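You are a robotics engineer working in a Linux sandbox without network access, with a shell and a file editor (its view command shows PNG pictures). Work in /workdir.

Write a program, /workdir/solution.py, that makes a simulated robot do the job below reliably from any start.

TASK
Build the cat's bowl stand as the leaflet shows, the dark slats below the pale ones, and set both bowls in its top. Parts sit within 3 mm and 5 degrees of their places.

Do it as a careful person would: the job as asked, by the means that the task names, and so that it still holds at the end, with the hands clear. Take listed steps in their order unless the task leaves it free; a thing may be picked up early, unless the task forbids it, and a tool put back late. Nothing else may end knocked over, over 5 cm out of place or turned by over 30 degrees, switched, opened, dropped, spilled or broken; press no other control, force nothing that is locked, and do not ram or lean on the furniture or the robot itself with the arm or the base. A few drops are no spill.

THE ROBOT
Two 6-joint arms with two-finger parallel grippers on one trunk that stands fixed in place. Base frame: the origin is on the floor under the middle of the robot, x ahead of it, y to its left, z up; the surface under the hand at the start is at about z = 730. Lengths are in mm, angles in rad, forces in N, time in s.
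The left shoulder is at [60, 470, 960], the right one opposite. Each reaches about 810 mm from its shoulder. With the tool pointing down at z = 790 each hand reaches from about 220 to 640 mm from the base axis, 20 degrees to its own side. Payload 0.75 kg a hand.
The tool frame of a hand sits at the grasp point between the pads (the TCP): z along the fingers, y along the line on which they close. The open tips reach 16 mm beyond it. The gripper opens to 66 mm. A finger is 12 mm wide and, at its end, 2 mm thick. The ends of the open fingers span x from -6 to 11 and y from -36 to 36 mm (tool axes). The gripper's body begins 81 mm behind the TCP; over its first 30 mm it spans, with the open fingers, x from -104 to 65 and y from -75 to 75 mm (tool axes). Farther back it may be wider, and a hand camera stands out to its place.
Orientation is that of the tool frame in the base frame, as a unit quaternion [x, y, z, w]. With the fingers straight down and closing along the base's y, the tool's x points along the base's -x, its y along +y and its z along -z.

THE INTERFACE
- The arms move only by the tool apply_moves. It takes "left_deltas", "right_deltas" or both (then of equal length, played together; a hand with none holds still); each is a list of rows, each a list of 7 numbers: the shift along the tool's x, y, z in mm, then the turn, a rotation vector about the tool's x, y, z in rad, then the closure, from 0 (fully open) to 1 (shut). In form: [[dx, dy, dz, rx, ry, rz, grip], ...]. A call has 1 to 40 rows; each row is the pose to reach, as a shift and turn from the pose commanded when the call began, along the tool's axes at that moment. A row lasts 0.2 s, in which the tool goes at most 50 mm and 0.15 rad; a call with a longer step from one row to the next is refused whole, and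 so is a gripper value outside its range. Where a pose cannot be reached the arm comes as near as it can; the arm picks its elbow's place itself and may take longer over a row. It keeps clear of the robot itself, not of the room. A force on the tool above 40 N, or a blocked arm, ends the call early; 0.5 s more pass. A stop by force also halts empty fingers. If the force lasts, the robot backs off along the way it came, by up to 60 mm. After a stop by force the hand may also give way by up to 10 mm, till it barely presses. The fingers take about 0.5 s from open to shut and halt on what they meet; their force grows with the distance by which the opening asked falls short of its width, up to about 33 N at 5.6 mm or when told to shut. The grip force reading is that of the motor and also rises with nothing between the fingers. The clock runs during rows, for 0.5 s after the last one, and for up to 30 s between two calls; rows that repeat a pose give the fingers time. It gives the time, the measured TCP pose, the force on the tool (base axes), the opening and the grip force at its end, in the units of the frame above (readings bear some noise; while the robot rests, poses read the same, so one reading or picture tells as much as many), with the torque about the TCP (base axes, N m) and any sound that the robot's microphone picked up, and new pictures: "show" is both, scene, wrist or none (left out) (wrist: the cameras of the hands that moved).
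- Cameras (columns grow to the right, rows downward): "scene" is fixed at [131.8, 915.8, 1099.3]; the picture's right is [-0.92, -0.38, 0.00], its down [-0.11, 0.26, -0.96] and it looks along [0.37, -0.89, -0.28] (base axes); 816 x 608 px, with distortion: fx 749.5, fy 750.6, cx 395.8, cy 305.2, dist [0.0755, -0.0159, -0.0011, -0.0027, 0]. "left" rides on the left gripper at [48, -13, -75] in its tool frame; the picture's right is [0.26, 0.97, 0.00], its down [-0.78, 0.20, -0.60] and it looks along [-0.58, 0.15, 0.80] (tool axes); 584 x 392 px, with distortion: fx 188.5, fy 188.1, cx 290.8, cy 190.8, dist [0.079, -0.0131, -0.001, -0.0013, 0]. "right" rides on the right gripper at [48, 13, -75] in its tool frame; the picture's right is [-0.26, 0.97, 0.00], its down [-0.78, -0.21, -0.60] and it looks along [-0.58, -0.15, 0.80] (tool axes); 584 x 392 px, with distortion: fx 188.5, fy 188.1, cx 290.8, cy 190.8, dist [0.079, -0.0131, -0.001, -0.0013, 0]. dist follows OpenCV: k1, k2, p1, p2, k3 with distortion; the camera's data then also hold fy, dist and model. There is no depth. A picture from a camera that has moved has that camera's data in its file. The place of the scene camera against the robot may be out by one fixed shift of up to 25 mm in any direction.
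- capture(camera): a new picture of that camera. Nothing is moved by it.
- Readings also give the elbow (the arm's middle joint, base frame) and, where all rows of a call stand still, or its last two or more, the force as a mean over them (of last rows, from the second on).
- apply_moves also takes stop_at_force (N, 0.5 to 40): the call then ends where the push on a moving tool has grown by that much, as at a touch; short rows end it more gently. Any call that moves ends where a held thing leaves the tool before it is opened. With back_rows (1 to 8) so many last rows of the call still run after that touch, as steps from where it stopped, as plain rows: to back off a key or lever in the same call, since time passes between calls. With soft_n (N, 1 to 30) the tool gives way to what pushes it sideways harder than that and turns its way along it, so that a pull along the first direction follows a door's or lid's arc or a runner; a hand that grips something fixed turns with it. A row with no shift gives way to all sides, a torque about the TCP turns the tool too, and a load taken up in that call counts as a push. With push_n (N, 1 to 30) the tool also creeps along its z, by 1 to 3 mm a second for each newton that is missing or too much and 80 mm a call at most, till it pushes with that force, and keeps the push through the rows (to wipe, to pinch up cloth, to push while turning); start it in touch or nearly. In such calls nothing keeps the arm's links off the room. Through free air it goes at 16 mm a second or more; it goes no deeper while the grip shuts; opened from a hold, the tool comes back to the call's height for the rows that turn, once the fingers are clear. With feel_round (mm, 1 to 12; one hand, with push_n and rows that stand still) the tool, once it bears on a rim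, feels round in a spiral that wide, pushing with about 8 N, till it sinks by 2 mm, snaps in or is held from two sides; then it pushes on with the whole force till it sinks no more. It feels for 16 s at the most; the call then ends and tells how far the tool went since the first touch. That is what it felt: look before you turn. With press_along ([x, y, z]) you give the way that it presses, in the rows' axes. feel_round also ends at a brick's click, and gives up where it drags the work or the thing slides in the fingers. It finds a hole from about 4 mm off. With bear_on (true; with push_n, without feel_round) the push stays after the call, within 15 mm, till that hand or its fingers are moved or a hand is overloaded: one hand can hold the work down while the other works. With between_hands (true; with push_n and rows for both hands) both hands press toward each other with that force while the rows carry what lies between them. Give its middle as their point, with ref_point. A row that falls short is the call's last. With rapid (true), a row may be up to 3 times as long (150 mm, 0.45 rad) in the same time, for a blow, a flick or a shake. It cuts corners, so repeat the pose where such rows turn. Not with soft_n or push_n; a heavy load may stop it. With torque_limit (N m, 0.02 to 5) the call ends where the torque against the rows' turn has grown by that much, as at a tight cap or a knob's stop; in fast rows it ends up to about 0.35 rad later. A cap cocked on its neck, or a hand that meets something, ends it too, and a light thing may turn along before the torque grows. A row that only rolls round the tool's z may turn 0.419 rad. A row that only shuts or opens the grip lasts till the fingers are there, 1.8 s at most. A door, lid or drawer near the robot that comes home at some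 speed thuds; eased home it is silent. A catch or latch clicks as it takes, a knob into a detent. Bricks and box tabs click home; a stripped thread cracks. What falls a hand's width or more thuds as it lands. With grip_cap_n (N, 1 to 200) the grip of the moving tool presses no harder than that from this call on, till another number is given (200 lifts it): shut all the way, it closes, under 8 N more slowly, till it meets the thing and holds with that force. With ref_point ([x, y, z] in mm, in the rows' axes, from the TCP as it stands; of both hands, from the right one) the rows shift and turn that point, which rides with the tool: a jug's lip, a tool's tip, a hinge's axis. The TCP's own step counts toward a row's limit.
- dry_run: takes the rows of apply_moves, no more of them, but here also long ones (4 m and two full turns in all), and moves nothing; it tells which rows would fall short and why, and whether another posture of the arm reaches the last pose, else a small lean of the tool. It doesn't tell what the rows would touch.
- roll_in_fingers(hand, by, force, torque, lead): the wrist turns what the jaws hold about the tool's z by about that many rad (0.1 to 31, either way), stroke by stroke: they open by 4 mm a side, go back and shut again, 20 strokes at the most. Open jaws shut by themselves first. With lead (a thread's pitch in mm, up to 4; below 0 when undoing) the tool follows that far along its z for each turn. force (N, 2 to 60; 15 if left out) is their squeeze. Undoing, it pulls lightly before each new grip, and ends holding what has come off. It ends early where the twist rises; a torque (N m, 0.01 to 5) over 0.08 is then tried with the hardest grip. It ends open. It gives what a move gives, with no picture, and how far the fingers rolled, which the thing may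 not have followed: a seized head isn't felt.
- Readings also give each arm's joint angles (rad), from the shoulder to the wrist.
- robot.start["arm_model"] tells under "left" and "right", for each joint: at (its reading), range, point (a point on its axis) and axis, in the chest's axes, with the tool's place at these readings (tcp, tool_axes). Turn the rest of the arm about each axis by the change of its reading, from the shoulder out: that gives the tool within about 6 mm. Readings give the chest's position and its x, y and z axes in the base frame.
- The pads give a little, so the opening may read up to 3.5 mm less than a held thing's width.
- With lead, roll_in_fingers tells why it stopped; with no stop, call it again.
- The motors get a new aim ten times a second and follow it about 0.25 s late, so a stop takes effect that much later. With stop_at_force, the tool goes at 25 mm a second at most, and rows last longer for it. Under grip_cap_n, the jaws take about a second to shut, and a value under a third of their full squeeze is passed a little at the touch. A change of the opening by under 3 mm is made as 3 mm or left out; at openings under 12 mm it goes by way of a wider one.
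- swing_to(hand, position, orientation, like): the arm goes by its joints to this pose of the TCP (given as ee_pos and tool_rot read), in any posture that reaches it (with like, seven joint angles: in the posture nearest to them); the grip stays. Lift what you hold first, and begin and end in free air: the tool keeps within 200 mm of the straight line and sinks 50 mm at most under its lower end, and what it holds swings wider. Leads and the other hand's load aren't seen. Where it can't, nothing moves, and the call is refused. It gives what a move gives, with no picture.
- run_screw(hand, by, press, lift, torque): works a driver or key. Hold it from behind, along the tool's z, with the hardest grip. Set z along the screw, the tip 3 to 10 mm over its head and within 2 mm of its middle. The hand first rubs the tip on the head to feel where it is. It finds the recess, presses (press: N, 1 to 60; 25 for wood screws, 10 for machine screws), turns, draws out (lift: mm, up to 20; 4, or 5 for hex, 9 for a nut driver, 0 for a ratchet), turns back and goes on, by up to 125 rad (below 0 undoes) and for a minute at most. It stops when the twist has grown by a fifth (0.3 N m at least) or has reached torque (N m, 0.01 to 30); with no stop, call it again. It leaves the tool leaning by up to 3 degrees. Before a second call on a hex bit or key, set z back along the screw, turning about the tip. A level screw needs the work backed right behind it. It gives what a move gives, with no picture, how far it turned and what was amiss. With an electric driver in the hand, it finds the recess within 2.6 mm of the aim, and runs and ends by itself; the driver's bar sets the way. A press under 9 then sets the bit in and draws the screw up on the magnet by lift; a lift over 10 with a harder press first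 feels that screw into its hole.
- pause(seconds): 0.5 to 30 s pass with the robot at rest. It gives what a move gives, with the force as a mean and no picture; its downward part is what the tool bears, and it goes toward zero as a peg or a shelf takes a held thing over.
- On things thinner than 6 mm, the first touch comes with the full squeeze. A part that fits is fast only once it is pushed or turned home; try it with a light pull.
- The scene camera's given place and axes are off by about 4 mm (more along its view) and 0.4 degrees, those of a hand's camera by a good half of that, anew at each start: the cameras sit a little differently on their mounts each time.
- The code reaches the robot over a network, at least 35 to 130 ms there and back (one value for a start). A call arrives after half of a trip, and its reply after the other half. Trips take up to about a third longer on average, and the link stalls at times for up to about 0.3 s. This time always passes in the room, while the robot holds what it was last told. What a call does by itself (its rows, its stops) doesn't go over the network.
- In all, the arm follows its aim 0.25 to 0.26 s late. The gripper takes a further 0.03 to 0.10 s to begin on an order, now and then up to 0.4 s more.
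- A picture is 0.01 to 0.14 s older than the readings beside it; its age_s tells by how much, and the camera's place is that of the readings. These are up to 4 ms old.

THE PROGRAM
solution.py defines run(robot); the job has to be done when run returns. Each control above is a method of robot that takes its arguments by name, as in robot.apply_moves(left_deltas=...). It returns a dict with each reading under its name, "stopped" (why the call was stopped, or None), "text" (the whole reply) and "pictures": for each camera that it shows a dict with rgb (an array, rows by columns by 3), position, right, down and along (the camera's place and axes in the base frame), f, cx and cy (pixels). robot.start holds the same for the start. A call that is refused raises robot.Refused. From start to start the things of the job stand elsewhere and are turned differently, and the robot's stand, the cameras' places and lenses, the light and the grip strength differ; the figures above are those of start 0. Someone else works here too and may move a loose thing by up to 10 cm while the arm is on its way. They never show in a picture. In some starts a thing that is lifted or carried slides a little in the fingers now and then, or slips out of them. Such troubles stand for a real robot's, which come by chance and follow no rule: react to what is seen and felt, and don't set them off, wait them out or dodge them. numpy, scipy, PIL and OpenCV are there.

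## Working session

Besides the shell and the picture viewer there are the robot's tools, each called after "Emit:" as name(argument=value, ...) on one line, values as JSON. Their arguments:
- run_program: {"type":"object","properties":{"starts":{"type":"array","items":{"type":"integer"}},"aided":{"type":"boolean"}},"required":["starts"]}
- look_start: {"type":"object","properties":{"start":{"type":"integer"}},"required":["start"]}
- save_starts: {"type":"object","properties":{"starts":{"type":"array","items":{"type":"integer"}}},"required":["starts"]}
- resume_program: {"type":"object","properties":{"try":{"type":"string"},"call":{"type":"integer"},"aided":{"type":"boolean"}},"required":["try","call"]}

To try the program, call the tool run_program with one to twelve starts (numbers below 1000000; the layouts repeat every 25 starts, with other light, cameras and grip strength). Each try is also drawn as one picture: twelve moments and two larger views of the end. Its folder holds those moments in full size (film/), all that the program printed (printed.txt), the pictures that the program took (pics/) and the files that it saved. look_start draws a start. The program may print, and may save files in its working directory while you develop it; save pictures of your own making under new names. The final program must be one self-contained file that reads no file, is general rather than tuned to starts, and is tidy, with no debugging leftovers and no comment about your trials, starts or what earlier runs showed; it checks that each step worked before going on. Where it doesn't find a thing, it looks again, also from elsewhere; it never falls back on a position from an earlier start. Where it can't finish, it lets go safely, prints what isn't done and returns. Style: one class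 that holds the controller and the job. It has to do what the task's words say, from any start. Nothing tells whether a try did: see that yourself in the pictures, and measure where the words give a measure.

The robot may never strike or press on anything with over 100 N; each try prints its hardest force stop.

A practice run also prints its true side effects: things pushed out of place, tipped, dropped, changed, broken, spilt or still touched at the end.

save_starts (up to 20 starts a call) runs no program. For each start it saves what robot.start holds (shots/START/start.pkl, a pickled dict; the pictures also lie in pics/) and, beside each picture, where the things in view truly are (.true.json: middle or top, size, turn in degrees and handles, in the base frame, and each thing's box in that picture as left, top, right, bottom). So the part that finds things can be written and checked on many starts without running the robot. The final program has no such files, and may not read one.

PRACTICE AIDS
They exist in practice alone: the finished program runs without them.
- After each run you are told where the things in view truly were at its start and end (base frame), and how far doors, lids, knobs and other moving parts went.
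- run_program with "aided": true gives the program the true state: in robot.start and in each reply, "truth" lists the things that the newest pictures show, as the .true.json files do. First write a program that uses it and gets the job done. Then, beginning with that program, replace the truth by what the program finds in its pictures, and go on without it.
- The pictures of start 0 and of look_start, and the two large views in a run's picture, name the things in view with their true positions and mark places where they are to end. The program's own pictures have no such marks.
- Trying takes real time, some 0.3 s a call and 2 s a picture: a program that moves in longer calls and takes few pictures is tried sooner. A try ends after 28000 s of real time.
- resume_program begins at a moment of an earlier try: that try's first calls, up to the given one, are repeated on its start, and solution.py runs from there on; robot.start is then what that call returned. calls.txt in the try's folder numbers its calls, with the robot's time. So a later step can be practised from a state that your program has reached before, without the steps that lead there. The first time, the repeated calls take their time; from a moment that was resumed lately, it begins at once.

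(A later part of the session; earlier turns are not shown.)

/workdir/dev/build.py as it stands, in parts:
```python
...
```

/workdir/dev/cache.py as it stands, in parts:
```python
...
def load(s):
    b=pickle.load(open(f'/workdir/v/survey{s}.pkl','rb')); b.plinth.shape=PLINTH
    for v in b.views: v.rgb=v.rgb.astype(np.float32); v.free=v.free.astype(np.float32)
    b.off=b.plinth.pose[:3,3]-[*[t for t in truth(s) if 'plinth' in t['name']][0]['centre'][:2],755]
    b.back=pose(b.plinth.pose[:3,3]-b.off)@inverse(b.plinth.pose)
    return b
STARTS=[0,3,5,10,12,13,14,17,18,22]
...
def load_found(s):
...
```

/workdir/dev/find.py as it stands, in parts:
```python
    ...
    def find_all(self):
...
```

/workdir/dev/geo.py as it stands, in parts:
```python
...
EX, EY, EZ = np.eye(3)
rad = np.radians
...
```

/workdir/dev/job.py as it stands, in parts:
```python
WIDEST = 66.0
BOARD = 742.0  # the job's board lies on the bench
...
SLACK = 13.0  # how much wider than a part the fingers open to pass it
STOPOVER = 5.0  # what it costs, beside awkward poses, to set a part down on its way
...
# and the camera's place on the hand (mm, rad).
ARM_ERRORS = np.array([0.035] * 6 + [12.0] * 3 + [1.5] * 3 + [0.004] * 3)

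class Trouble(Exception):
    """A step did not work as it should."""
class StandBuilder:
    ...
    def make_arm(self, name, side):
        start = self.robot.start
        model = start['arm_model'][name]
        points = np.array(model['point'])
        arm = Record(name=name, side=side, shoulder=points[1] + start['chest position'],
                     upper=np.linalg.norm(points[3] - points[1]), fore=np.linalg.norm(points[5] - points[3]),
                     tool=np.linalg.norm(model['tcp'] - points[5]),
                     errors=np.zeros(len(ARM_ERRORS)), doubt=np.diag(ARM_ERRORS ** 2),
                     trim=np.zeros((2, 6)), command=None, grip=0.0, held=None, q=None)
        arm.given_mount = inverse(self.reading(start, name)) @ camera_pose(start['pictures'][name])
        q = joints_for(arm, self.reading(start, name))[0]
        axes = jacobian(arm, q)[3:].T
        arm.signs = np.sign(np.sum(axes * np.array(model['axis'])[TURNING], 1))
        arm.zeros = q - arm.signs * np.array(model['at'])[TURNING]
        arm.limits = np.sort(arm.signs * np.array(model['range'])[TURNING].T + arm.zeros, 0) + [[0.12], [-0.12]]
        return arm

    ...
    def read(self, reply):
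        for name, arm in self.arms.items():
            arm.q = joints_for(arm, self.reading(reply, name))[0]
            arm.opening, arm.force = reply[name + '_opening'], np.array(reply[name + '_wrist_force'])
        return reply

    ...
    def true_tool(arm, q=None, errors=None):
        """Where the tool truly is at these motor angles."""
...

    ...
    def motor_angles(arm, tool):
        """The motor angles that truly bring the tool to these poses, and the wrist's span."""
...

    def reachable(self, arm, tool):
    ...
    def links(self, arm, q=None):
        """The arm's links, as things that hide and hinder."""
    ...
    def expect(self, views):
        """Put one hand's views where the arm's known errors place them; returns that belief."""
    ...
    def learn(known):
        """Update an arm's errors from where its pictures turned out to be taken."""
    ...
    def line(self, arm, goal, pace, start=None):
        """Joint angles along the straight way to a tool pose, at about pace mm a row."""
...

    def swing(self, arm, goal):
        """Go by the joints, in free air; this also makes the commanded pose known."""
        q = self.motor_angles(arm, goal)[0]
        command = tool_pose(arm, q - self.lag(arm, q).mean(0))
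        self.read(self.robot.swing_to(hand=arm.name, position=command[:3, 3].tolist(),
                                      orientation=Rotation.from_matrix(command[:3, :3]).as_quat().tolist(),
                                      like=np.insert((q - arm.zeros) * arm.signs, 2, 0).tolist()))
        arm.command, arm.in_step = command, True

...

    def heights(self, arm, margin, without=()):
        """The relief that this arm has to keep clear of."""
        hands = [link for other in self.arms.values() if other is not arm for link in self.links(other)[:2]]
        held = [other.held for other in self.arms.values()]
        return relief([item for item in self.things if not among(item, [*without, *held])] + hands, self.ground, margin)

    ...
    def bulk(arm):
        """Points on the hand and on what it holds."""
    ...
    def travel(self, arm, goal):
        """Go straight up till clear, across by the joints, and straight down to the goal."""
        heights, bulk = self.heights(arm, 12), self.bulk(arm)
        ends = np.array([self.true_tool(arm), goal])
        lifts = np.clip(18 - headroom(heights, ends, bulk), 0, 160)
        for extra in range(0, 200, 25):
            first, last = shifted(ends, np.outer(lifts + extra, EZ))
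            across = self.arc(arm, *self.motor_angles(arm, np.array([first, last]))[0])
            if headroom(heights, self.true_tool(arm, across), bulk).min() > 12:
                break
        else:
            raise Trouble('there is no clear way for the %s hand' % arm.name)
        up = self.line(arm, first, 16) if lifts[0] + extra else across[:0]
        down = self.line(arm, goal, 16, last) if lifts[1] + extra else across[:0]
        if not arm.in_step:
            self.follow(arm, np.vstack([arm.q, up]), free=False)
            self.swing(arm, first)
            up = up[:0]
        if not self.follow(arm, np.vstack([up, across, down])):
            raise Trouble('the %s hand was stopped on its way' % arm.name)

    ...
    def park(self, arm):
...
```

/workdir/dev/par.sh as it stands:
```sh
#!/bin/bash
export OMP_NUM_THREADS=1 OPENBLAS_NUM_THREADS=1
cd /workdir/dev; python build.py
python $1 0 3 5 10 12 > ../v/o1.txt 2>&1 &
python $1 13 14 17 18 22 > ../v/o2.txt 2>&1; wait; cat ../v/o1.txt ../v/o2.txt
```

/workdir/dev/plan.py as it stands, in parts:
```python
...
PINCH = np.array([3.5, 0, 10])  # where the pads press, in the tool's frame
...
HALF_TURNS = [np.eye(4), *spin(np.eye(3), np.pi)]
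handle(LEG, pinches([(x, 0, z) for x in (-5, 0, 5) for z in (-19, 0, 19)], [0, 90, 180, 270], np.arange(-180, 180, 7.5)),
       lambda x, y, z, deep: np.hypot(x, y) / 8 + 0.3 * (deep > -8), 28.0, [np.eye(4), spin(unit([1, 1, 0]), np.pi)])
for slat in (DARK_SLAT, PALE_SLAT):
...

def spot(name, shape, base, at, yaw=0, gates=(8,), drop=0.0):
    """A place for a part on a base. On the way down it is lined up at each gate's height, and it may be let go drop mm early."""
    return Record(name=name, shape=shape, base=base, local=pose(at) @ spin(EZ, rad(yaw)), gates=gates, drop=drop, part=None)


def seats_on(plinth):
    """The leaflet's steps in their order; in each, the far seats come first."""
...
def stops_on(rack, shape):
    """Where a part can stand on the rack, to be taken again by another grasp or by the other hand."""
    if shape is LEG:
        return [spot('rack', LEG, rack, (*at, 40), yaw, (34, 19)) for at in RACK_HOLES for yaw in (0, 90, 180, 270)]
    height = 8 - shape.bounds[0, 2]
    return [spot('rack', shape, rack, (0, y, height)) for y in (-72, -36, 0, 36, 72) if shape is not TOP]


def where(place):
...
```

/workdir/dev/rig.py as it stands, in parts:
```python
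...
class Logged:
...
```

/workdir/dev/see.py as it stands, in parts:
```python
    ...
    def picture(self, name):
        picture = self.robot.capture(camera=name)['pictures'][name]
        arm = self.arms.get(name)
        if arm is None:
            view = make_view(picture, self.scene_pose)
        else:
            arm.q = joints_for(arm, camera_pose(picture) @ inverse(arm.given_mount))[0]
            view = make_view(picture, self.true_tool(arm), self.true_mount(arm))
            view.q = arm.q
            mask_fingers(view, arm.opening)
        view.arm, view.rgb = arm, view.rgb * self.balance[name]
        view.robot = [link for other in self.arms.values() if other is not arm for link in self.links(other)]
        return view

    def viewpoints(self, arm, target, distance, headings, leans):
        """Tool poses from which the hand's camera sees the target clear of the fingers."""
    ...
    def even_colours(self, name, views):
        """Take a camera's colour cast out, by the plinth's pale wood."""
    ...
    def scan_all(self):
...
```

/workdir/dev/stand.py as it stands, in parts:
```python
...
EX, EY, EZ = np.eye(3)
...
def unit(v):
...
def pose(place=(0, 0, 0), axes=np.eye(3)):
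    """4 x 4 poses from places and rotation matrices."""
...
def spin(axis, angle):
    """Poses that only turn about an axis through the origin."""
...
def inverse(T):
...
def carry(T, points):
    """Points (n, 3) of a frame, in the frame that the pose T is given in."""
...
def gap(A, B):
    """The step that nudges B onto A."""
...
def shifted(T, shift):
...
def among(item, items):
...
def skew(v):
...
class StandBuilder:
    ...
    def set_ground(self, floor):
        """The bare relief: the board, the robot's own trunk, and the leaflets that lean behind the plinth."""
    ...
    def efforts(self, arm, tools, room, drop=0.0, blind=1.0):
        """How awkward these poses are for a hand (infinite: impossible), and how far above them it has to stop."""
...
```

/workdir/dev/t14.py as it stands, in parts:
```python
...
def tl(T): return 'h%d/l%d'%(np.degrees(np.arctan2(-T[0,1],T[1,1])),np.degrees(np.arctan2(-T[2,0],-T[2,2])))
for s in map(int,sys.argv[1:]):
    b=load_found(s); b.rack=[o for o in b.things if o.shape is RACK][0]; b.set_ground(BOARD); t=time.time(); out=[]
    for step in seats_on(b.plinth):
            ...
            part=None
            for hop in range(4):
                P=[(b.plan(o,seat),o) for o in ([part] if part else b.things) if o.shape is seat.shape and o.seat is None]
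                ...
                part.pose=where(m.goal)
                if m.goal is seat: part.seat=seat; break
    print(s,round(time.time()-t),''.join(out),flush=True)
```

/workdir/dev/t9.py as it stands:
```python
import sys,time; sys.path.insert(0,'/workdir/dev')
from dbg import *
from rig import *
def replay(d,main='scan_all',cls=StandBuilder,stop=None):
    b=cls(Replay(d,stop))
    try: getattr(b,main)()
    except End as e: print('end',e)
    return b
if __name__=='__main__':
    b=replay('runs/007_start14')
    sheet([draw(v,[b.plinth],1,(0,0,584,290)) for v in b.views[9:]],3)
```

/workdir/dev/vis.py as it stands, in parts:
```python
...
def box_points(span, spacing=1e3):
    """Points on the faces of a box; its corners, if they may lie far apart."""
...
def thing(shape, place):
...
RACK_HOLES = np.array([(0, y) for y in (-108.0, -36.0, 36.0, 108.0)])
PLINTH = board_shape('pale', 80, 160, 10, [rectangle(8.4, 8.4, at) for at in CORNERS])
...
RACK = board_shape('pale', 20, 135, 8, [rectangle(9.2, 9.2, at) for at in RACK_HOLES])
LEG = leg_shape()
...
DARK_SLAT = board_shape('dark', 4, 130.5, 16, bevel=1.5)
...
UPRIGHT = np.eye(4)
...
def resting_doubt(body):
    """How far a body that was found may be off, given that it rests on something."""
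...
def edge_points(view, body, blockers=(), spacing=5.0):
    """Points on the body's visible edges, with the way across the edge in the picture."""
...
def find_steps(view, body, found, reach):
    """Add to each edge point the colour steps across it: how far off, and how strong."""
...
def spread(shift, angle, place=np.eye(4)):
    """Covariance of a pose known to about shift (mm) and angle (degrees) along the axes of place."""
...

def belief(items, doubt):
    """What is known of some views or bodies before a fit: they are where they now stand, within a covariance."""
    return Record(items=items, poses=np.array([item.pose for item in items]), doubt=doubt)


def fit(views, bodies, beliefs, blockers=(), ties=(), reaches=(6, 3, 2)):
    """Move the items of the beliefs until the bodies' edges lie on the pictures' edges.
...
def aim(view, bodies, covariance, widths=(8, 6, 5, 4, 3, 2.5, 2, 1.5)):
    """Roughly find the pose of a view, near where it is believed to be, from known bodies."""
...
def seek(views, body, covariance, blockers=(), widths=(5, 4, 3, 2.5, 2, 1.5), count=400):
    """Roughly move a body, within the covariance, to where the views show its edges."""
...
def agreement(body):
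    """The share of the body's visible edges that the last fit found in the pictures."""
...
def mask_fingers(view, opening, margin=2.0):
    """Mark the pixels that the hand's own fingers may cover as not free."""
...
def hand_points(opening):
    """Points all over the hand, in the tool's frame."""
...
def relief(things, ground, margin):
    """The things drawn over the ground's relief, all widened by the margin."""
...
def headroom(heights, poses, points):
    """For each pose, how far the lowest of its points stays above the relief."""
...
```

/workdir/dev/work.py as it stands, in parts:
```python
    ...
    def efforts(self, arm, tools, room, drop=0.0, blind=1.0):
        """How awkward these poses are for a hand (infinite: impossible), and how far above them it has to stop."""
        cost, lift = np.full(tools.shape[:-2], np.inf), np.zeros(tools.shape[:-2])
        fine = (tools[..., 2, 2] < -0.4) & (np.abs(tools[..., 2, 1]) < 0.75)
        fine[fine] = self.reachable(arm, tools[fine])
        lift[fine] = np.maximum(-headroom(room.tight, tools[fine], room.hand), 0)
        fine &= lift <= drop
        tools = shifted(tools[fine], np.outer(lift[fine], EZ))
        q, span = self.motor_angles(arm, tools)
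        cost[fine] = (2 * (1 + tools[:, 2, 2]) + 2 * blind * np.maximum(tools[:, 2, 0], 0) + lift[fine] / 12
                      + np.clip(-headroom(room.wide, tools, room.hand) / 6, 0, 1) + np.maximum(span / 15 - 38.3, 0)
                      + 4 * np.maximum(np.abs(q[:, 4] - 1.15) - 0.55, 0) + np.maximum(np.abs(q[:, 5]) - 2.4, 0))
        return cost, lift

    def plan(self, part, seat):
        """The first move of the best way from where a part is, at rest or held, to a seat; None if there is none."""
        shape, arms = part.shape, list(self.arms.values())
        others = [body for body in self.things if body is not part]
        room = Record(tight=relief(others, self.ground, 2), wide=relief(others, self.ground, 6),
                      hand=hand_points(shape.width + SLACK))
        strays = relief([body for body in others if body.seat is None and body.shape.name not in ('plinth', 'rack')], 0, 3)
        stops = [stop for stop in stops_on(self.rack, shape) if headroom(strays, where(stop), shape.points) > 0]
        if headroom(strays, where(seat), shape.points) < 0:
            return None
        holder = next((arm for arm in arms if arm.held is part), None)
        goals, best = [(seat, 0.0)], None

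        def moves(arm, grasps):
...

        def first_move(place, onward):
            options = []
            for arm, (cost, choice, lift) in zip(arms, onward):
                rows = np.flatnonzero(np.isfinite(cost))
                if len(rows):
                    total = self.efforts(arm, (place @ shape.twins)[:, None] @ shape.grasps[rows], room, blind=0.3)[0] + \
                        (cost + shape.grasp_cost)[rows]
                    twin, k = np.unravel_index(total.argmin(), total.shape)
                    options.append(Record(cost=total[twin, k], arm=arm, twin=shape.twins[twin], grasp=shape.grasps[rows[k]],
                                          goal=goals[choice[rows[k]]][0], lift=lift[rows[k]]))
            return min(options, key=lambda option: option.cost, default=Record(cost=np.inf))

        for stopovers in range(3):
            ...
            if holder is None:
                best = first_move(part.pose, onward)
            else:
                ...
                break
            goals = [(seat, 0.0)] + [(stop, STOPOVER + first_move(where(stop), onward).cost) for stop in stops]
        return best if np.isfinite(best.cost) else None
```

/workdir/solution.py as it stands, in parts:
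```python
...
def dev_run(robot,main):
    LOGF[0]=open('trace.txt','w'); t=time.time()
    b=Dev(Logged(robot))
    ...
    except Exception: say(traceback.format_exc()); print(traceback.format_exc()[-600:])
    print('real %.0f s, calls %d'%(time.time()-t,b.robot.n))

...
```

```bash
cd /workdir/dev; sed -i 's/for x in (-5, 0, 5) for z in (-19, 0, 19)/for x in (-9.5, -5, 0, 5, 9.5) for z in (-19, 0, 19)/; s/np.hypot(x, y) \/ 8 + 0.3/(x * x + y * y) \/ 50 + 0.3/' plan.py; python build.py; cat > t15.py <<'E'
from cache import *
b=load_found(0); b.set_ground(BOARD); S=seats_on(b.plinth)
th=[b.plinth]+[thing(LEG,where(s)) for s in S[0]]
room=Record(tight=relief(th,b.ground,2),wide=relief(th,b.ground,6),hand=hand_points(21)); arm=b.arms['left']
for seat in (S[1][0],S[2][0]):
    T=where(seat)@DARK_SLAT.grasps; c,l=b.efforts(arm,T,room,80); q,span=b.motor_angles(arm,T); pk=carry(DARK_SLAT.grasps,PINCH[None])[:,0]
    for k in np.argsort(c+DARK_SLAT.grasp_cost)[:6]: print(seat.name,pk[k],T[k,:3,2],'cost %.1f lift %.0f span %.0f'%(c[k],l[k],span[k]))
print(arm.errors)
E
python t15.py; python t14.py 0 | head -8
```

```text
far dark slat [  -0. -110.    8.] [-0.   -0.87 -0.5 ] cost inf lift 0 span 654
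far dark slat [  -0. -110.    8.] [-0.   -0.82 -0.57] cost inf lift 0 span 657
far dark slat [  -0. -110.    8.] [-0.   -0.77 -0.64] cost inf lift 0 span 662
far dark slat [  -0. -110.    8.] [-0.   -0.71 -0.71] cost inf lift 0 span 668
far dark slat [  -0. -110.    8.] [-0.   -0.64 -0.77] cost inf lift 0 span 675
far dark slat [  -0. -110.    8.] [-0.   -0.57 -0.82] cost inf lift 0 span 683
far pale slat [ 0. 90.  8.] [-0.   -0.64 -0.77] cost 1.3 lift 0 span 588
far pale slat [ 0. 90.  8.] [-0.   -0.82 -0.57] cost 2.0 lift 0 span 577
far pale slat [ 0. 90.  8.] [-0.   -0.77 -0.64] cost 2.1 lift 0 span 580
far pale slat [ 0. 90.  8.] [-0.   -0.71 -0.71] cost 2.2 lift 0 span 583
far pale slat [  0. 100.   8.] [-0.   -0.71 -0.71] cost 2.1 lift 1 span 580
far pale slat [  0. 100.   8.] [-0.   -0.64 -0.77] cost 2.1 lift 0 span 585
[-0.    0.    0.    0.01  0.01 -0.02 -2.74  6.34  3.55 -0.36 -1.65  0.01  0.   -0.    0.  ]
0 14 
  far right leg 3.0: r [ 0  5 19] h158/l-29>h0/l59 
  far left leg 0.2: l [ 0  0 19] h64/l14>h0/l15 
  near right leg 0.1: r [ 0  0 19] h159/l7>h0/l7 
  NO PLAN near left leg
  NO PLAN far dark slat
  near dark slat 2.6: r [  0 -80   8] h0/l24>h89/l25 +3
  far pale slat 8.5: r [  0 -10   8] h0/l9>h89/l9  l [ 0 90  8] h-90/l40>h-90/l40 
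```

```bash
cd /workdir/dev; python - <<'E'
s=open('job.py').read()
s=s.replace("+ [[0.12], [-0.12]]","+ \\\n            np.outer([1, -1], [0.1, 0.04, 0.1, 0.1, 0.1, 0.1])")
open('job.py','w').write(s)
s=open('work.py').read()
s=s.replace('''        fine[fine] = self.reachable(arm, tools[fine])
        lift[fine] = np.maximum(-headroom(room.tight, tools[fine], room.hand), 0)
        fine &= lift <= drop
        tools = shifted(tools[fine], np.outer(lift[fine], EZ))
''','''        fine[fine] = self.reachable(arm, shifted(tools[fine], 30 * EZ))
        lift[fine] = np.maximum(-headroom(room.tight, tools[fine], room.hand), 0)
        tools = shifted(tools, lift[..., None] * EZ)
        fine[fine] = (lift[fine] <= drop) & self.reachable(arm, tools[fine])
        tools = tools[fine]
''')
open('work.py','w').write(s)
E
python build.py; cat > t15.py <<'E'
from cache import *
b=load_found(0); b.set_ground(BOARD); S=seats_on(b.plinth)
leg=[o for o in b.things if o.shape is LEG and abs((b.back@o.pose)[1,3]-145)<5][0]; print(leg.pose, [o.pose[:3,3] for o in b.things[:2]])
th=[o for o in b.things if o.shape is not LEG]
room=Record(tight=relief(th,b.ground,2),wide=relief(th,b.ground,6),hand=hand_points(41)); arm=b.arms['left']
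T=leg.pose@LEG.grasps; c,l=b.efforts(arm,T,room,80); q,span=b.motor_angles(arm,T); pk=carry(LEG.grasps,PINCH[None])[:,0]
for k in np.argsort(l+100*~np.isfinite(c))[:8]:
    W=carry(T[k],room.hand); i=np.argmin(W[:,2]-room.tight[(W[:,0]+.5).astype(int),(W[:,1]+800.5).astype(int)])
    print(pk[k],T[k,:3,2],'cost %.1f lift %.0f span %.0f'%(c[k],l[k],span[k]),room.hand[i],W[i])
E
python t15.py
```

```text
[[  0.99  -0.     0.13 444.74]
 [  0.13  -0.    -0.99 152.17]
 [  0.     1.    -0.   756.39]
 [  0.     0.     0.     1.  ]] [array([553.83,  68.49, 755.  ]), array([403.73,  68.71, 750.37])]
[0.  9.5 0. ] [ 0.02 -0.13 -0.99] cost 0.9 lift 0 span 488 [ 10.  -23.5  16. ] [420.71 154.83 759.05]
[0.  9.5 0. ] [-0.01  0.13 -0.99] cost 1.3 lift 0 span 528 [ -3.  -23.5  16. ] [422.13 143.6  759.03]
[0.  9.5 0. ] [ 0.  0. -1.] cost 0.8 lift 0 span 508 [ -3.  -23.5  16. ] [422.24 142.77 759.82]
[  0.    9.5 -19. ] [-0.03  0.26 -0.97] cost 0.6 lift 0 span 529 [10.  23.5 16. ] [419.64 163.38 758.39]
[  0.    9.5 -19. ] [ 0.02 -0.13 -0.99] cost 0.3 lift 0 span 470 [-3.  23.5 16. ] [418.33 173.68 759.09]
[  0.    9.5 -19. ] [ 0.  0. -1.] cost 0.2 lift 0 span 489 [10.  23.5 16. ] [419.86 161.62 759.86]
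[  0.    9.5 -19. ] [-0.01  0.13 -0.99] cost 0.4 lift 0 span 509 [10.  23.5 16. ] [419.75 162.45 759.06]
[  0.    9.5 -19. ] [ 0.03 -0.25 -0.97] cost 0.6 lift 0 span 452 [-3.  23.5 16. ] [418.45 172.76 758.4 ]
```

```bash
cd /workdir/dev; python - <<'E'
s=open('plan.py').read()
s=s.replace('''def spot(name, shape, base, at, yaw=0, gates=(8,), drop=0.0):''','''def spot(name, shape, base, at, yaw=0, gates=(14,), drop=0.0, attitude=UPRIGHT):''').replace("local=pose(at) @ spin(EZ, rad(yaw)), gates=gates, drop=drop, part=None)","local=pose(at) @ spin(EZ, rad(yaw)) @ attitude, gates=gates,\n                  drop=drop, part=None)")
s=s.replace('''        return [spot('rack', LEG, rack, (*at, 40), yaw, (34, 19)) for at in RACK_HOLES for yaw in (0, 90, 180, 270)]
''','''        return [spot('rack', LEG, rack, (*at, 40), yaw, (34, 19)) for at in RACK_HOLES for yaw in (0, 90, 180, 270)] + \\
            [spot('rack', LEG, rack, (0, y, 22), attitude=spin(EX, np.pi / 2) @ spin(EZ, roll))
             for y in (-72, 0, 72) for roll in rad([0, 90, 180, 270])]
''')
open('plan.py','w').write(s)
s=open('t14.py').read()
s=s.replace("            part=None\n","            part=None; n0=len(out)\n").replace("if m.goal is seat: part.seat=seat; break","if m.goal is seat:\n                    part.seat=seat\n                    if not VERB and P and hop==0 and m.cost<3.5: del out[n0:]\n                    break").replace("for s in map","VERB=0\nfor s in map")
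s=s.replace("            for hop in range(4):","            for hop in range(4):").replace("print(s,round(time.time()-t),''.join(out),flush=True)","print(s,round(time.time()-t),''.join(o for o in out if s==0 or 'leg' in o or 'NO' in o or 'far dark' in o),flush=True)")
open('t14.py','w').write(s)
E
./par.sh t14.py
```

```text
0 12 
  near left leg 9.7: l [  0  10 -19] h-82/l7>h-90/l7  l [  0   0 -19] h-90/l60>h-90/l-29 
  far dark slat 11.6: r [ 0 10  8] h0/l4>h89/l4  l [ 0 90  8] h-90/l45>h-90/l45 +25
  far pale slat 8.5: r [0 0 8] h0/l4>h89/l4  l [ 0 90  8] h-90/l40>h-90/l40 
  right end panel 5.4: l [ 0  0 20] h0/l0>h-90/l0  r [ 0  0 20] h89/l24>h0/l25 
  left bowl 6.0: r [  0 -51  -7] h-120/l0>h179/l0  l [-26  44  -7] h-150/l0>h-150/l0 +12
3 8 
  far dark slat 11.9: r [0 0 8] h0/l5>h90/l4 
5 4 
  far right leg 6.2: l [ 0  0 19] h-92/l40>h89/l-14 
  far dark slat 6.9: r [0 0 8] h0/l0>h89/l0 
10 13 
  far left leg 7.4: l [ 0  0 19] h0/l15>h-89/l15 
  near right leg 5.1: l [ 0  0 19] h104/l0>h0/l0 
  far dark slat 13.6: r [0 0 8] h0/l5>h90/l4 
12 10 
  far left leg 4.1: l [ 0 -9 19] h-174/l-53>h-89/l59 
  near right leg 5.1: l [ 0  0 19] h5/l0>h-89/l0 
  far dark slat 12.6: r [0 0 8] h0/l5>h90/l4 
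13 9 
  NO PLAN far dark slat
14 7 
17 20 
  far right leg 9.6: r [  0   0 -19] h-170/l-52>h90/l52 
  NO PLAN near left leg
  far dark slat 13.6: r [ 0 10  8] h0/l5>h90/l4 
18 9 
  far right leg 6.2: r [ 0  0 19] h64/l0>h0/l0 
  far dark slat 14.0: r [  0 -30   8] h0/l14>h89/l14 
22 8 
  far right leg 7.7: l [ 0  0 19] h7/l-21>h0/l45 
```

```bash
cd /workdir/dev; cat > t15.py <<'E'
from cache import *
for s in (13,18,10):
  b=load_found(s); b.set_ground(BOARD); S=seats_on(b.plinth)
  th=[b.plinth]+[thing(LEG,where(s)) for s in S[0]]
  room=Record(tight=relief(th,b.ground,2),wide=relief(th,b.ground,6),hand=hand_points(21)); arm=b.arms['left']
  print(s,(arm.errors[:6]*1000).round(),arm.errors[6:9]-b.off,arm.limits[1,1])
  seat=S[1][0]; T=where(seat)@DARK_SLAT.grasps; pk=carry(DARK_SLAT.grasps,PINCH[None])[:,0]
  l=np.maximum(-headroom(room.tight,T,room.hand),0); q,span=b.motor_angles(arm,shifted(T,l[:,None]*EZ))
  ok=np.flatnonzero((l<50)&(span<600)&(T[:,2,0]<0))
  for k in ok[np.argsort(l[ok]+pk[ok,1]/3)][:9]: print('  y %.0f lean %.0f lift %.0f span %.0f'%(pk[k,1],np.degrees(np.arccos(-T[k,2,2])),l[k],span[k]),q[k])
E
python t15.py
```

```text
13 [ -2.   5.   0.   1. -34.  34.] [-6.36  2.45  0.79] 1.2972259060079363
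  y 80 lean 45 lift 17 span 596 [-0.31  1.4   0.36 -0.8   1.25  1.45]
  y 70 lean 45 lift 23 span 599 [-0.33  1.42  0.29 -0.79  1.27  1.41]
  y 80 lean 50 lift 22 span 593 [-0.29  1.38  0.42 -0.91  1.23  1.53]
  y 90 lean 40 lift 22 span 597 [-0.32  1.38  0.33 -0.7   1.29  1.38]
  y 70 lean 50 lift 30 span 595 [-0.31  1.39  0.37 -0.9   1.24  1.49]
  y 90 lean 45 lift 25 span 593 [-0.3   1.36  0.41 -0.8   1.25  1.47]
  y 80 lean 55 lift 29 span 590 [-0.27  1.37  0.47 -1.01  1.23  1.61]
  y 60 lean 50 lift 37 span 599 [-0.32  1.41  0.31 -0.88  1.26  1.44]
  y 100 lean 35 lift 24 span 599 [-0.33  1.38  0.29 -0.6   1.33  1.33]
18 [ -5.   2.  -3.   6. -20. -30.] [-3.77  0.9   0.37] 1.296534870145159
  y 80 lean 40 lift 13 span 598 [-0.33  1.4   0.33 -0.7   1.26  1.45]
  y 80 lean 45 lift 17 span 593 [-0.31  1.37  0.41 -0.81  1.22  1.53]
  y 90 lean 35 lift 14 span 600 [-0.34  1.4   0.29 -0.61  1.3   1.39]
  y 70 lean 45 lift 23 span 597 [-0.33  1.39  0.35 -0.8   1.24  1.49]
  y 80 lean 50 lift 22 span 590 [-0.29  1.36  0.47 -0.92  1.21  1.62]
  y 90 lean 40 lift 22 span 595 [-0.32  1.35  0.39 -0.71  1.26  1.47]
  y 70 lean 50 lift 30 span 593 [-0.3   1.37  0.42 -0.91  1.22  1.58]
  y 90 lean 45 lift 25 span 590 [-0.29  1.34  0.46 -0.82  1.23  1.55]
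  y 80 lean 55 lift 29 span 587 [-0.27  1.35  0.51 -1.02  1.21  1.69]
10 [  2.   3.  -5.  15.  -8. -24.] [-6.61 -3.81  2.3 ] 1.2987173112328767
  y 80 lean 40 lift 13 span 597 [-0.33  1.39  0.35 -0.72  1.23  1.45]
  y 80 lean 45 lift 17 span 592 [-0.31  1.37  0.43 -0.82  1.2   1.53]
  y 90 lean 35 lift 14 span 598 [-0.34  1.39  0.32 -0.62  1.28  1.39]
  y 70 lean 45 lift 23 span 596 [-0.32  1.38  0.37 -0.81  1.22  1.49]
  y 80 lean 50 lift 22 span 589 [-0.29  1.36  0.48 -0.93  1.19  1.62]
  y 90 lean 40 lift 22 span 594 [-0.31  1.35  0.41 -0.72  1.23  1.47]
  y 70 lean 50 lift 30 span 592 [-0.3   1.36  0.44 -0.92  1.2   1.58]
  y 90 lean 45 lift 25 span 589 [-0.29  1.33  0.47 -0.83  1.21  1.55]
  y 80 lean 55 lift 29 span 586 [-0.27  1.35  0.52 -1.04  1.19  1.69]
```

```bash
cd /workdir/dev; python - <<'E'
s=open('cache.py').read()
s=s.replace("b.plinth.shape=PLINTH\n","b.plinth.shape=PLINTH\n    for a in b.arms.values(): a.limits[1,1]=1.377\n")
open('cache.py','w').write(s)
from cache import *
E=[]
for s in STARTS:
    b=load_found(s)
    for a in b.arms.values(): E.append(np.r_[a.errors[:6]*1000,a.errors[6:9]-b.off,a.errors[9:12],a.errors[12:]*1000])
E=np.array(E); print(np.sqrt((E**2).mean(0)).round(1)); print(np.abs(E).max(0).round(1)); print(E.mean(0).round(1)); print((np.sqrt(np.diag(a.doubt))*np.r_[[1000]*6,[1]*6,[1000]*3]).round(1))
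E
python - <<'E'
s=open('/workdir/dev/work.py').read()
s=s.replace('''        room = Record(tight=relief(others, self.ground, 2), wide=relief(others, self.ground, 6),
                      hand=hand_points(shape.width + SLACK))
''','''        bare, tight, wide = (relief(others, self.ground, margin) for margin in (0, 2, 6))
        room = Record(tight=tight, wide=wide, opening=shape.width + SLACK, hand=hand_points(shape.width + SLACK), cost=0)
        squeeze = Record(tight=bare, wide=wide, opening=shape.width + 6, hand=hand_points(shape.width + 2), cost=STOPOVER)
''')
s=s.replace('''        def first_move(place, onward):
            options = []
            for arm, (cost, choice, lift) in zip(arms, onward):
                rows = np.flatnonzero(np.isfinite(cost))
                if len(rows):
                    total = self.efforts(arm, (place @ shape.twins)[:, None] @ shape.grasps[rows], room, blind=0.3)[0] + \\
                        (cost + shape.grasp_cost)[rows]
''','''        def first_move(place, onward, rooms):
            options = []
            for arm, (cost, choice, lift) in zip(arms, onward):
                rows = np.flatnonzero(np.isfinite(cost))
                for space in rooms if len(rows) else ():
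                    total = self.efforts(arm, (place @ shape.twins)[:, None] @ shape.grasps[rows], space, blind=0.3)[0] + \\
                        (cost + shape.grasp_cost)[rows] + space.cost
''').replace("goal=goals[choice[rows[k]]][0], lift=lift[rows[k]]))","opening=space.opening, goal=goals[choice[rows[k]]][0], lift=lift[rows[k]]))").replace("first_move(part.pose, onward)","first_move(part.pose, onward, (room, squeeze))").replace("first_move(where(stop), onward)","first_move(where(stop), onward, (room,))")
open('/workdir/dev/work.py','w').write(s)
s=open('/workdir/dev/t14.py').read()
s=s.replace("-8*(abs","-100*(abs")
open('/workdir/dev/t14.py','w').write(s)
E
./par.sh t14.py
```

```text
[12.8  4.1  6.9 34.9 28.9 34.   6.3  2.7  2.9  1.9  1.6  0.5  3.   2.7  0.8]
[29.9  9.4 16.3 75.5 78.4 87.9 14.9  3.9  6.   4.4  3.4  0.9  6.1  8.6  1.7]
[  6.2  -0.3  -2.6 -16.5  -1.9  11.5  -1.8   0.4  -0.2   0.    0.6   0.   -0.8   0.8  -0. ]
[1.4 2.4 2.9 1.1 2.7 2.1 0.8 0.6 1.2 0.3 0.3 0.5 0.9 0.9 1.3]
0 10 
  far left leg 8.6: l [5 0 0] h97/l-29>h0/l59 
  far dark slat 10.2: r [  0 -10   8] h0/l9>h89/l9  l [ 0 80  8] h-90/l40>h-90/l40 +13
  far pale slat 8.2: r [0 0 8] h0/l4>h89/l4  l [ 0 70  8] h-90/l50>h-90/l50 
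  right end panel 5.4: l [ 0  0 20] h0/l0>h-90/l0  r [ 0  0 20] h89/l24>h0/l25 
  left bowl 6.0: r [  0 -51  -7] h-120/l0>h179/l0  l [-26  44  -7] h-150/l0>h-150/l0 +12
3 7 
  far dark slat 10.3: r [0 0 8] h0/l5>h90/l4 
5 4 
  far right leg 6.2: l [ 0  0 19] h-92/l40>h89/l-14 
  far dark slat 6.7: r [0 0 8] h0/l0>h89/l0 
10 10 
  far right leg 13.0: l [ 0  0 19] h0/l0>h-89/l0 
  far dark slat 10.8: r [0 0 8] h0/l5>h90/l4 
12 9 
  far right leg 11.0: l [ 0 -9  0] h-174/l-53>h-89/l60 
  far dark slat 10.6: r [0 0 8] h0/l5>h90/l4 
13 10 
  far dark slat 11.7: r [  0 -10   8] h0/l19>h89/l19 
14 9 
17 19 
  far right leg 9.6: r [  0   0 -19] h-170/l-52>h90/l52 
  NO PLAN near left leg
  far dark slat 10.9: r [ 0 10  8] h0/l5>h90/l4 
18 7 
  far dark slat 10.8: r [0 0 8] h0/l5>h89/l4 
22 10 
  far right leg 7.7: l [ 0  0 19] h7/l-21>h0/l45 
```

```bash
cd /workdir/dev; python - <<'E'
s=open('job.py').read()
s=s.replace("np.array([0.035] * 6 + [12.0] * 3 + [1.5] * 3 + [0.004] * 3)","np.array([0.015, 0.008, 0.01] + [0.04] * 3 + [12.0] * 3 + [2.0, 2.0, 1.0] + [0.004] * 3)")
s=s.replace("command=None, grip=0.0, held=None, q=None)","command=None, grip=0.0, held=None, bias=np.eye(4), lens=None)")
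s=s.replace('''    def swing(self, arm, goal):''','''    def home_in(self, arm, goal, points, tolerance):
        """Correct till these points of the tool's frame are within the tolerance of their goal, mainly sideways."""
        for _ in range(5):
            miss = carry(goal, points) - carry(self.true_tool(arm), points)
            if np.abs(miss * (1, 1, 0.4)).max() < tolerance:
                return
            self.follow(arm, [self.motor_angles(arm, goal)[0]])

    def swing(self, arm, goal):''')
s=s.replace('''        heights, bulk = self.heights(arm, 12), self.bulk(arm)
        ends''','''        heights, bulk, arm.bias = self.heights(arm, 12), self.bulk(arm), np.eye(4)
        ends''')
s=s.replace('''    def heights(self, arm,''','''    def other(self, arm):
        return next(other for other in self.arms.values() if other is not arm)

    def heights(self, arm,''').replace("hands = [link for other in self.arms.values() if other is not arm for link in self.links(other)[:2]]","hands = self.links(self.other(arm))[:2]")
s=s.replace("held = [other.held for other in self.arms.values()]\n        return relief([item for item in self.things if not among(item, [*without, *held])] + hands,","return relief([item for item in self.things if not among(item, [*without, arm.held])] + hands,")
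s=s.replace('''            arm.opening, arm.force =''','''            if arm.held is not None:
                arm.held.pose = self.true_tool(arm) @ arm.in_hand
            arm.opening, arm.force =''')
open('job.py','w').write(s)
s=open('vis.py').read()
s=s.replace('''def belief(items''','''def pivoted(doubt, lever):
    """The covariance of a pose that hangs by the lever from a point whose covariance is given."""
    slope = np.eye(6)
    slope[:3, 3:] = -skew(lever)
    return slope @ doubt @ slope.T


def belief(items''')
open('vis.py','w').write(s)
s=open('see.py').read()
s=s.replace("            mask_fingers(view, arm.opening)\n","            mask_fingers(view, arm.opening)\n            arm.lens = arm.lens or view\n")
s+='''
    def look(self, arms, subject=None, doubt=None, scene=False):
        """Take pictures, and fit them and the subject, which may be off by the doubt, to all that is known.

        For a held subject the doubt is that of the grip, in the tool's axes. Returns the views.
        """
        views = [self.picture(arm.name) for arm in arms] + ([self.picture('scene')] if scene else [])
        hands = [self.expect([view]) for view in views if view.arm]
        beliefs, ties = hands + [belief([view], spread(0.4, 0.03)) for view in views if not view.arm], []
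        if subject is not None:
            holder = next((view for view in views if view.arm and view.arm.held is subject), None)
            if holder:
                subject.pose = holder.pose @ holder.arm.in_hand
                doubt = pivoted(doubt, holder.arm.in_hand[:3, 3] - PINCH)
                ties = [(holder, subject, holder.arm.in_hand, doubt)]
                axes = np.kron(np.eye(2), holder.pose[:3, :3])
                doubt = axes @ doubt @ axes.T
            beliefs.append(belief([subject], spread(50, 50) if holder else doubt))
            if np.trace(doubt[:3, :3]) > 6:
                seek([holder] if holder else views, subject, doubt, self.things)
        rest = [body for body in self.things if body is not subject]
        beliefs += [belief([body], spread(0.3, 0.1) if among(body, (self.plinth, self.rack)) else
                           spread(0.5, 0.5) if body.seat else spread(1.5, 1)) for body in rest]
        fit(views, self.things, beliefs, ties=ties, reaches=(5, 3, 2))
        for body, known in zip(rest, beliefs[-len(rest):]):
            if body is not self.plinth and not body.seat:
                body.pose = known.poses[0]
        for known in hands:
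            view = known.items[0]
            self.learn(known)
            view.arm.bias = self.true_tool(view.arm) @ inverse(view.pose)
            if view.arm.held is subject is not None:
                view.arm.in_hand = inverse(view.pose) @ subject.pose
        return views

    def best_viewpoint(self, arm, body, target, distance):
        """A tool pose, clear of everything, from which the hand's camera sees much of the body round the target."""
        tools = self.viewpoints(arm, target, distance, rad(np.arange(0, 360, 20)), rad([0, 15, 30, 45]))
        tools = tools[self.reachable(arm, tools)]
        tools = tools[headroom(self.heights(arm, 30), tools, self.bulk(arm)) > 20]
        view, scores = Record(**vars(arm.lens)), []
        view.robot = self.links(self.other(arm))
        for view.pose in tools:
            points = carry(body.pose, edge_points(view, body, self.things).points)
            scores.append(np.sum(np.exp(-np.linalg.norm(points - target, axis=1) / 80)))
        return tools[np.argmax(scores)] if len(tools) else None
'''
open('see.py','w').write(s)
s=open('find.py').read()
s+='''        self.rack = next(body for body in self.things if body.shape is RACK)
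        self.set_ground(BOARD)
        self.scene = self.picture('scene')
        known = belief([self.scene], spread(12, 0.4))
        aim(self.scene, self.things, known.doubt)
        fit([self.scene], self.things, [known])
        self.scene_pose = self.scene.pose
        self.even_colours('scene', [self.scene])
'''
open('find.py','w').write(s)
s=open('work.py').read()
s+='''
    # ------------------------------------------------------------ handling

    @staticmethod
    def way_in(tool):
        """The way up that runs between the fingers."""
        return unit(EZ - tool[2, 1] * tool[:3, 1])

    def pick(self, part, move):
        arm = move.arm
        self.park(self.other(arm))
        part.pose = part.pose @ move.twin
        tool = part.pose @ move.grasp
        hover = shifted(tool, 50 * self.way_in(tool))
        hover = shifted(hover, max(5 - headroom(self.heights(arm, 4), hover, hand_points(WIDEST)), 0) * EZ)
        self.travel(arm, hover)
        self.look([arm], part, resting_doubt(part) / 2)
        if agreement(part) < 0.5:
            raise Trouble('the %s is no longer where it was' % part.shape.name)
        self.set_grip(arm, move.opening)
        tool = arm.bias @ part.pose @ move.grasp
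        above = shifted(tool, 30 * self.way_in(tool))
        self.glide(arm, above)
        self.home_in(arm, above, PINCH[None], 1.0)
        self.glide(arm, tool, 8, free=False)
        self.set_grip(arm, 0)
        if abs(arm.opening + 1.5 - part.shape.width) > 5:
            raise Trouble('the fingers missed the %s' % part.shape.name)
        arm.held, arm.in_hand = part, inverse(self.true_tool(arm)) @ arm.bias @ part.pose
        arm.in_hand[1, 3] = inverse(move.grasp)[1, 3]
        self.glide(arm, shifted(tool, 40 * EZ), free=False)
        self.look([arm], part, spread((1.5, 1.5, 1.5), (3, 3, 3)))

    def put(self, arm, goal, lift):
        part = arm.held

        def tool(height):
            return arm.bias @ shifted(where(goal), height * EZ) @ inverse(arm.in_hand)

        corners = box_points(part.shape.bounds)
        foot = corners[np.argsort(carry(where(goal), corners)[:, 2])[:4]]
        self.travel(arm, tool(goal.gates[0]))
        eyes = [arm]
        if goal.base is self.plinth and part.shape.bounds[1, 1] > 100:
            other, ends = self.other(arm), carry(part.pose, np.outer([-0.9, 0.9], part.shape.bounds[1] * EY))
            spot = self.best_viewpoint(other, part, ends[np.argmax(other.side * ends[:, 1])], 190)
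            if spot is not None:
                self.travel(other, spot)
                eyes.append(other)
        for gate in goal.gates:
            self.glide(arm, tool(gate))
            self.look(eyes, part, spread((1, 0.4, 1), (1, 1.5, 1)), scene=True)
            self.home_in(arm, tool(gate), carry(arm.in_hand, foot), 0.7)
        self.glide(arm, tool(lift - 2 * (lift == 0)), 6, free=False)
        self.set_grip(arm, part.shape.width + SLACK)
        arm.held = None
        part.pose = where(goal)
        self.glide(arm, shifted(self.true_tool(arm), 55 * EZ), free=False)
        self.set_grip(arm, WIDEST)
        self.look(eyes, part, spread((1, 1, 2), 1.5), scene=True)

    def fill(self, seat):
        part = None
        while seat.part is None:
            options = [(self.plan(body, seat), body) for body in ([part] if part else self.things)
                       if body.shape is seat.shape and body.seat is None]
            options = [option for option in options if option[0]]
            if not options:
                raise Trouble('no way to reach the ' + seat.name)
            move, part = min(options, key=lambda option: option[0].cost - 100 * (abs(option[1].pose[2, 2]) < 0.9))
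            self.pick(part, move)
            arm = move.arm
            move = self.plan(part, seat)
            arm.in_hand = arm.in_hand @ move.twin
            self.put(arm, move.goal, move.lift)
            if move.goal is seat:
                seat.part, part.seat = part, seat

    def build(self):
        self.scan_all()
        self.find_all()
        for step in seats_on(self.plinth):
            for seat in step:
                self.fill(seat)
        for arm in self.arms.values():
            self.park(arm)
'''
open('work.py','w').write(s)
E
cat > tracer.py <<'E'
import time, traceback, os
np.set_printoptions(precision=2,suppress=True,linewidth=200)
LOGF=[None]
def say(*a):
    s=' '.join(str(x) for x in a)
    if LOGF[0] is None: print(s)
    else: LOGF[0].write(s+'\n'); LOGF[0].flush()
def g6(g): return '[%.1f %.1f %.1f|%.1f %.1f %.1f]'%(*g[:3],*np.degrees(g[3:]))
def tl(T): return 'h%d/l%d'%(np.degrees(np.arctan2(-T[0,1],T[1,1])),np.degrees(np.arctan2(-T[2,0],-T[2,2])))
def overlay(view,bodies,scale=2):
    im=np.clip(view.rgb,0,255).astype(np.uint8)[...,::-1].copy()
    im[view.free<0.5]=im[view.free<0.5]//4*3+np.array([40,0,0],np.uint8)
    im=cv2.resize(im,None,fx=scale,fy=scale,interpolation=cv2.INTER_CUBIC)
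    for b in bodies:
        f=edge_points(view,b,bodies,spacing=4)
        if not len(f.at): continue
        f=find_steps(view,b,f,2); ok=((np.abs(f.offset)<0.7)*f.strength).max(1)>0
        for p,n,o in zip(f.at,f.across,ok):
            t=n[::-1]*(1,-1)*1.1; a=((p-t+.5)*scale-.5)*16; c=((p+t+.5)*scale-.5)*16
            cv2.line(im,tuple(int(x) for x in a),tuple(int(x) for x in c),(0,200,0) if o else (255,0,255),1,cv2.LINE_AA,4)
    return im
class Dev(StandBuilder):
    goal=None; out='.'
    def p(s,*a): say('#%d'%s.robot.n,*a)
    def send(s,arm,*a,**k):
        r=super().send(arm,*a,**k)
        if not r: s.p('STOPPED',arm.name,s.robot.last['stopped'])
        return r
    def travel(s,arm,goal):
        r=super().travel(arm,goal); g=gap(s.true_tool(arm),goal)
        if np.abs(g[:3]).max()>4: s.p('travel',arm.name,goal[:3,3].round(),'MISS',g6(g))
        return r
    def glide(s,arm,goal,pace=12.0,free=True):
        r=super().glide(arm,goal,pace,free)
        if not free and goal[2,3]<s.z0.get(arm.name,0): s.p('  down',arm.name[0],g6(gap(s.true_tool(arm),goal)),'F',arm.force.round(0))
        return r
    z0={}
    def follow(s,arm,*a,**k):
        s.z0[arm.name]=s.true_tool(arm)[2,3]; return super().follow(arm,*a,**k)
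    def home_in(s,arm,goal,points,tol):
        n=s.robot.n; m=lambda:np.abs((carry(goal,points)-carry(s.true_tool(arm),points))[:,:2]).max(); a=m()
        super().home_in(arm,goal,points,tol)
        if s.robot.n>n: s.p('  home_in %.1f>%.1f in %d'%(a,m(),s.robot.n-n))
    def set_grip(s,arm,o):
        super().set_grip(arm,o)
        if o==0: s.p('  shut %.1f'%arm.opening)
    def look(s,arms,subject=None,doubt=None,scene=False,**k):
        held=[a for a in arms if a.held is subject is not None]
        before=held[0].in_hand.copy() if held else subject.pose.copy() if subject else None; pl=s.plinth.pose.copy()
        views=super().look(arms,subject,doubt,scene,**k)
        t='  look '+''.join(v.arm.name[0] if v.arm else 's' for v in views)
        if subject is not None:
            t+=' %s %.2f n=%s %s %s'%(subject.shape.name,agreement(subject),subject.support[:,0].round().astype(int),'hand' if held else 'moved',g6(gap(held[0].in_hand if held else subject.pose,before)))
            if s.goal is not None: t+=' to goal '+g6(gap(subject.pose,where(s.goal)))
        t+=' bias %.1f'%np.linalg.norm((arms[0].bias@s.true_tool(arms[0])-s.true_tool(arms[0]))[:3,3])
        if np.abs(gap(s.plinth.pose,pl)[:3]).max()>.5: t+=' PLINTH '+g6(gap(s.plinth.pose,pl))
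        s.p(t)
        os.makedirs(s.out+'/ov',exist_ok=True)
        for v in views: cv2.imwrite(s.out+'/ov/%03d%s.jpg'%(s.robot.n,v.arm.name[0] if v.arm else 's'),overlay(v,s.things),[cv2.IMWRITE_JPEG_QUALITY,88])
        return views
    def pick(s,part,move):
        s.goal=None; s.p('PICK',part.shape.name,part.pose[:3,3].round(),move.arm.name,carry(move.grasp,PINCH[None])[0].round(),tl(part.pose@move.twin@move.grasp),'cost %.1f open %d'%(move.cost,move.opening),'for',move.goal.name)
        return super().pick(part,move)
    def put(s,arm,goal,lift):
        s.goal=goal; s.p('PUT',goal.name,where(goal)[:3,3].round(),tl(where(goal)@inverse(arm.in_hand)),'lift %.0f'%lift)
        try: return super().put(arm,goal,lift)
        finally: s.goal=None
def dev_run(robot,main):
    LOGF[0]=open('trace.txt','w'); t=time.time()
    b=Dev(Logged(robot))
    try: getattr(b,main)()
    except Exception: say(traceback.format_exc()); print(traceback.format_exc()[-300:])
    print('real %.0f s'%(time.time()-t))
E
python build.py dev build
```

```text
(no output)
```

Emit:
run_program(starts=[7])

```text
start 7: the program ran to its end; ended at 851 s after 619 calls; force stops 0; side effects: none; picture: runs/009_start7/film.png
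truly, at the start (base frame, mm): grooved leg middle [369.0, 122.0, 789.0], turned -60.0 degrees; grooved leg middle [355.0, 71.0, 789.0], turned -40.0 degrees; grooved leg middle [468.0, 94.0, 774.0], turned 180.0 degrees; grooved leg middle [355.0, -32.0, 789.0], turned -43.0 degrees; dark side slat middle [515.0, -138.0, 758.0], turned 0.0 degrees; dark side slat middle [515.0, -206.0, 758.0], turned 0.0 degrees; pale side slat middle [515.0, -172.0, 758.0], turned 0.0 degrees; pale side slat middle [515.0, -240.0, 758.0], turned 0.0 degrees; end panel middle [435.0, 480.0, 774.0], turned 0.0 degrees; end panel middle [575.0, 480.0, 774.0], turned 0.0 degrees; stand top middle [520.0, 360.0, 768.0], turned 0.0 degrees; cat bowl middle [404.0, -366.0, 763.0], turned 21.0 degrees; cat bowl middle [590.0, -323.0, 763.0], turned -90.0 degrees; stand plinth middle [560.0, 62.0, 753.0], turned -90.0 degrees
truly, at the end (base frame, mm): grooved leg middle [500.0, 202.0, 797.0], turned -90.0 degrees; grooved leg middle [620.0, 202.0, 797.0], turned 180.0 degrees; grooved leg middle [620.0, -78.0, 797.0], turned 90.0 degrees; grooved leg middle [500.0, -78.0, 797.0], turned 0.0 degrees; dark side slat middle [500.0, 62.0, 781.0], turned 90.0 degrees; pale side slat middle [500.0, 62.0, 812.0], turned 90.0 degrees; end panel middle [559.0, 202.0, 797.0], turned 0.0 degrees; stand top middle [559.0, 61.0, 837.0], turned 90.0 degrees; cat bowl middle [547.0, 121.0, 850.0], turned -139.0 degrees; cat bowl middle [548.0, 2.0, 849.0], turned -144.0 degrees; scrap tray middle [612.0, -450.0, 741.0], turned -90.0 degrees; clogged filter middle [695.0, -450.0, 747.0], turned -90.0 degrees
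real 910 s
```

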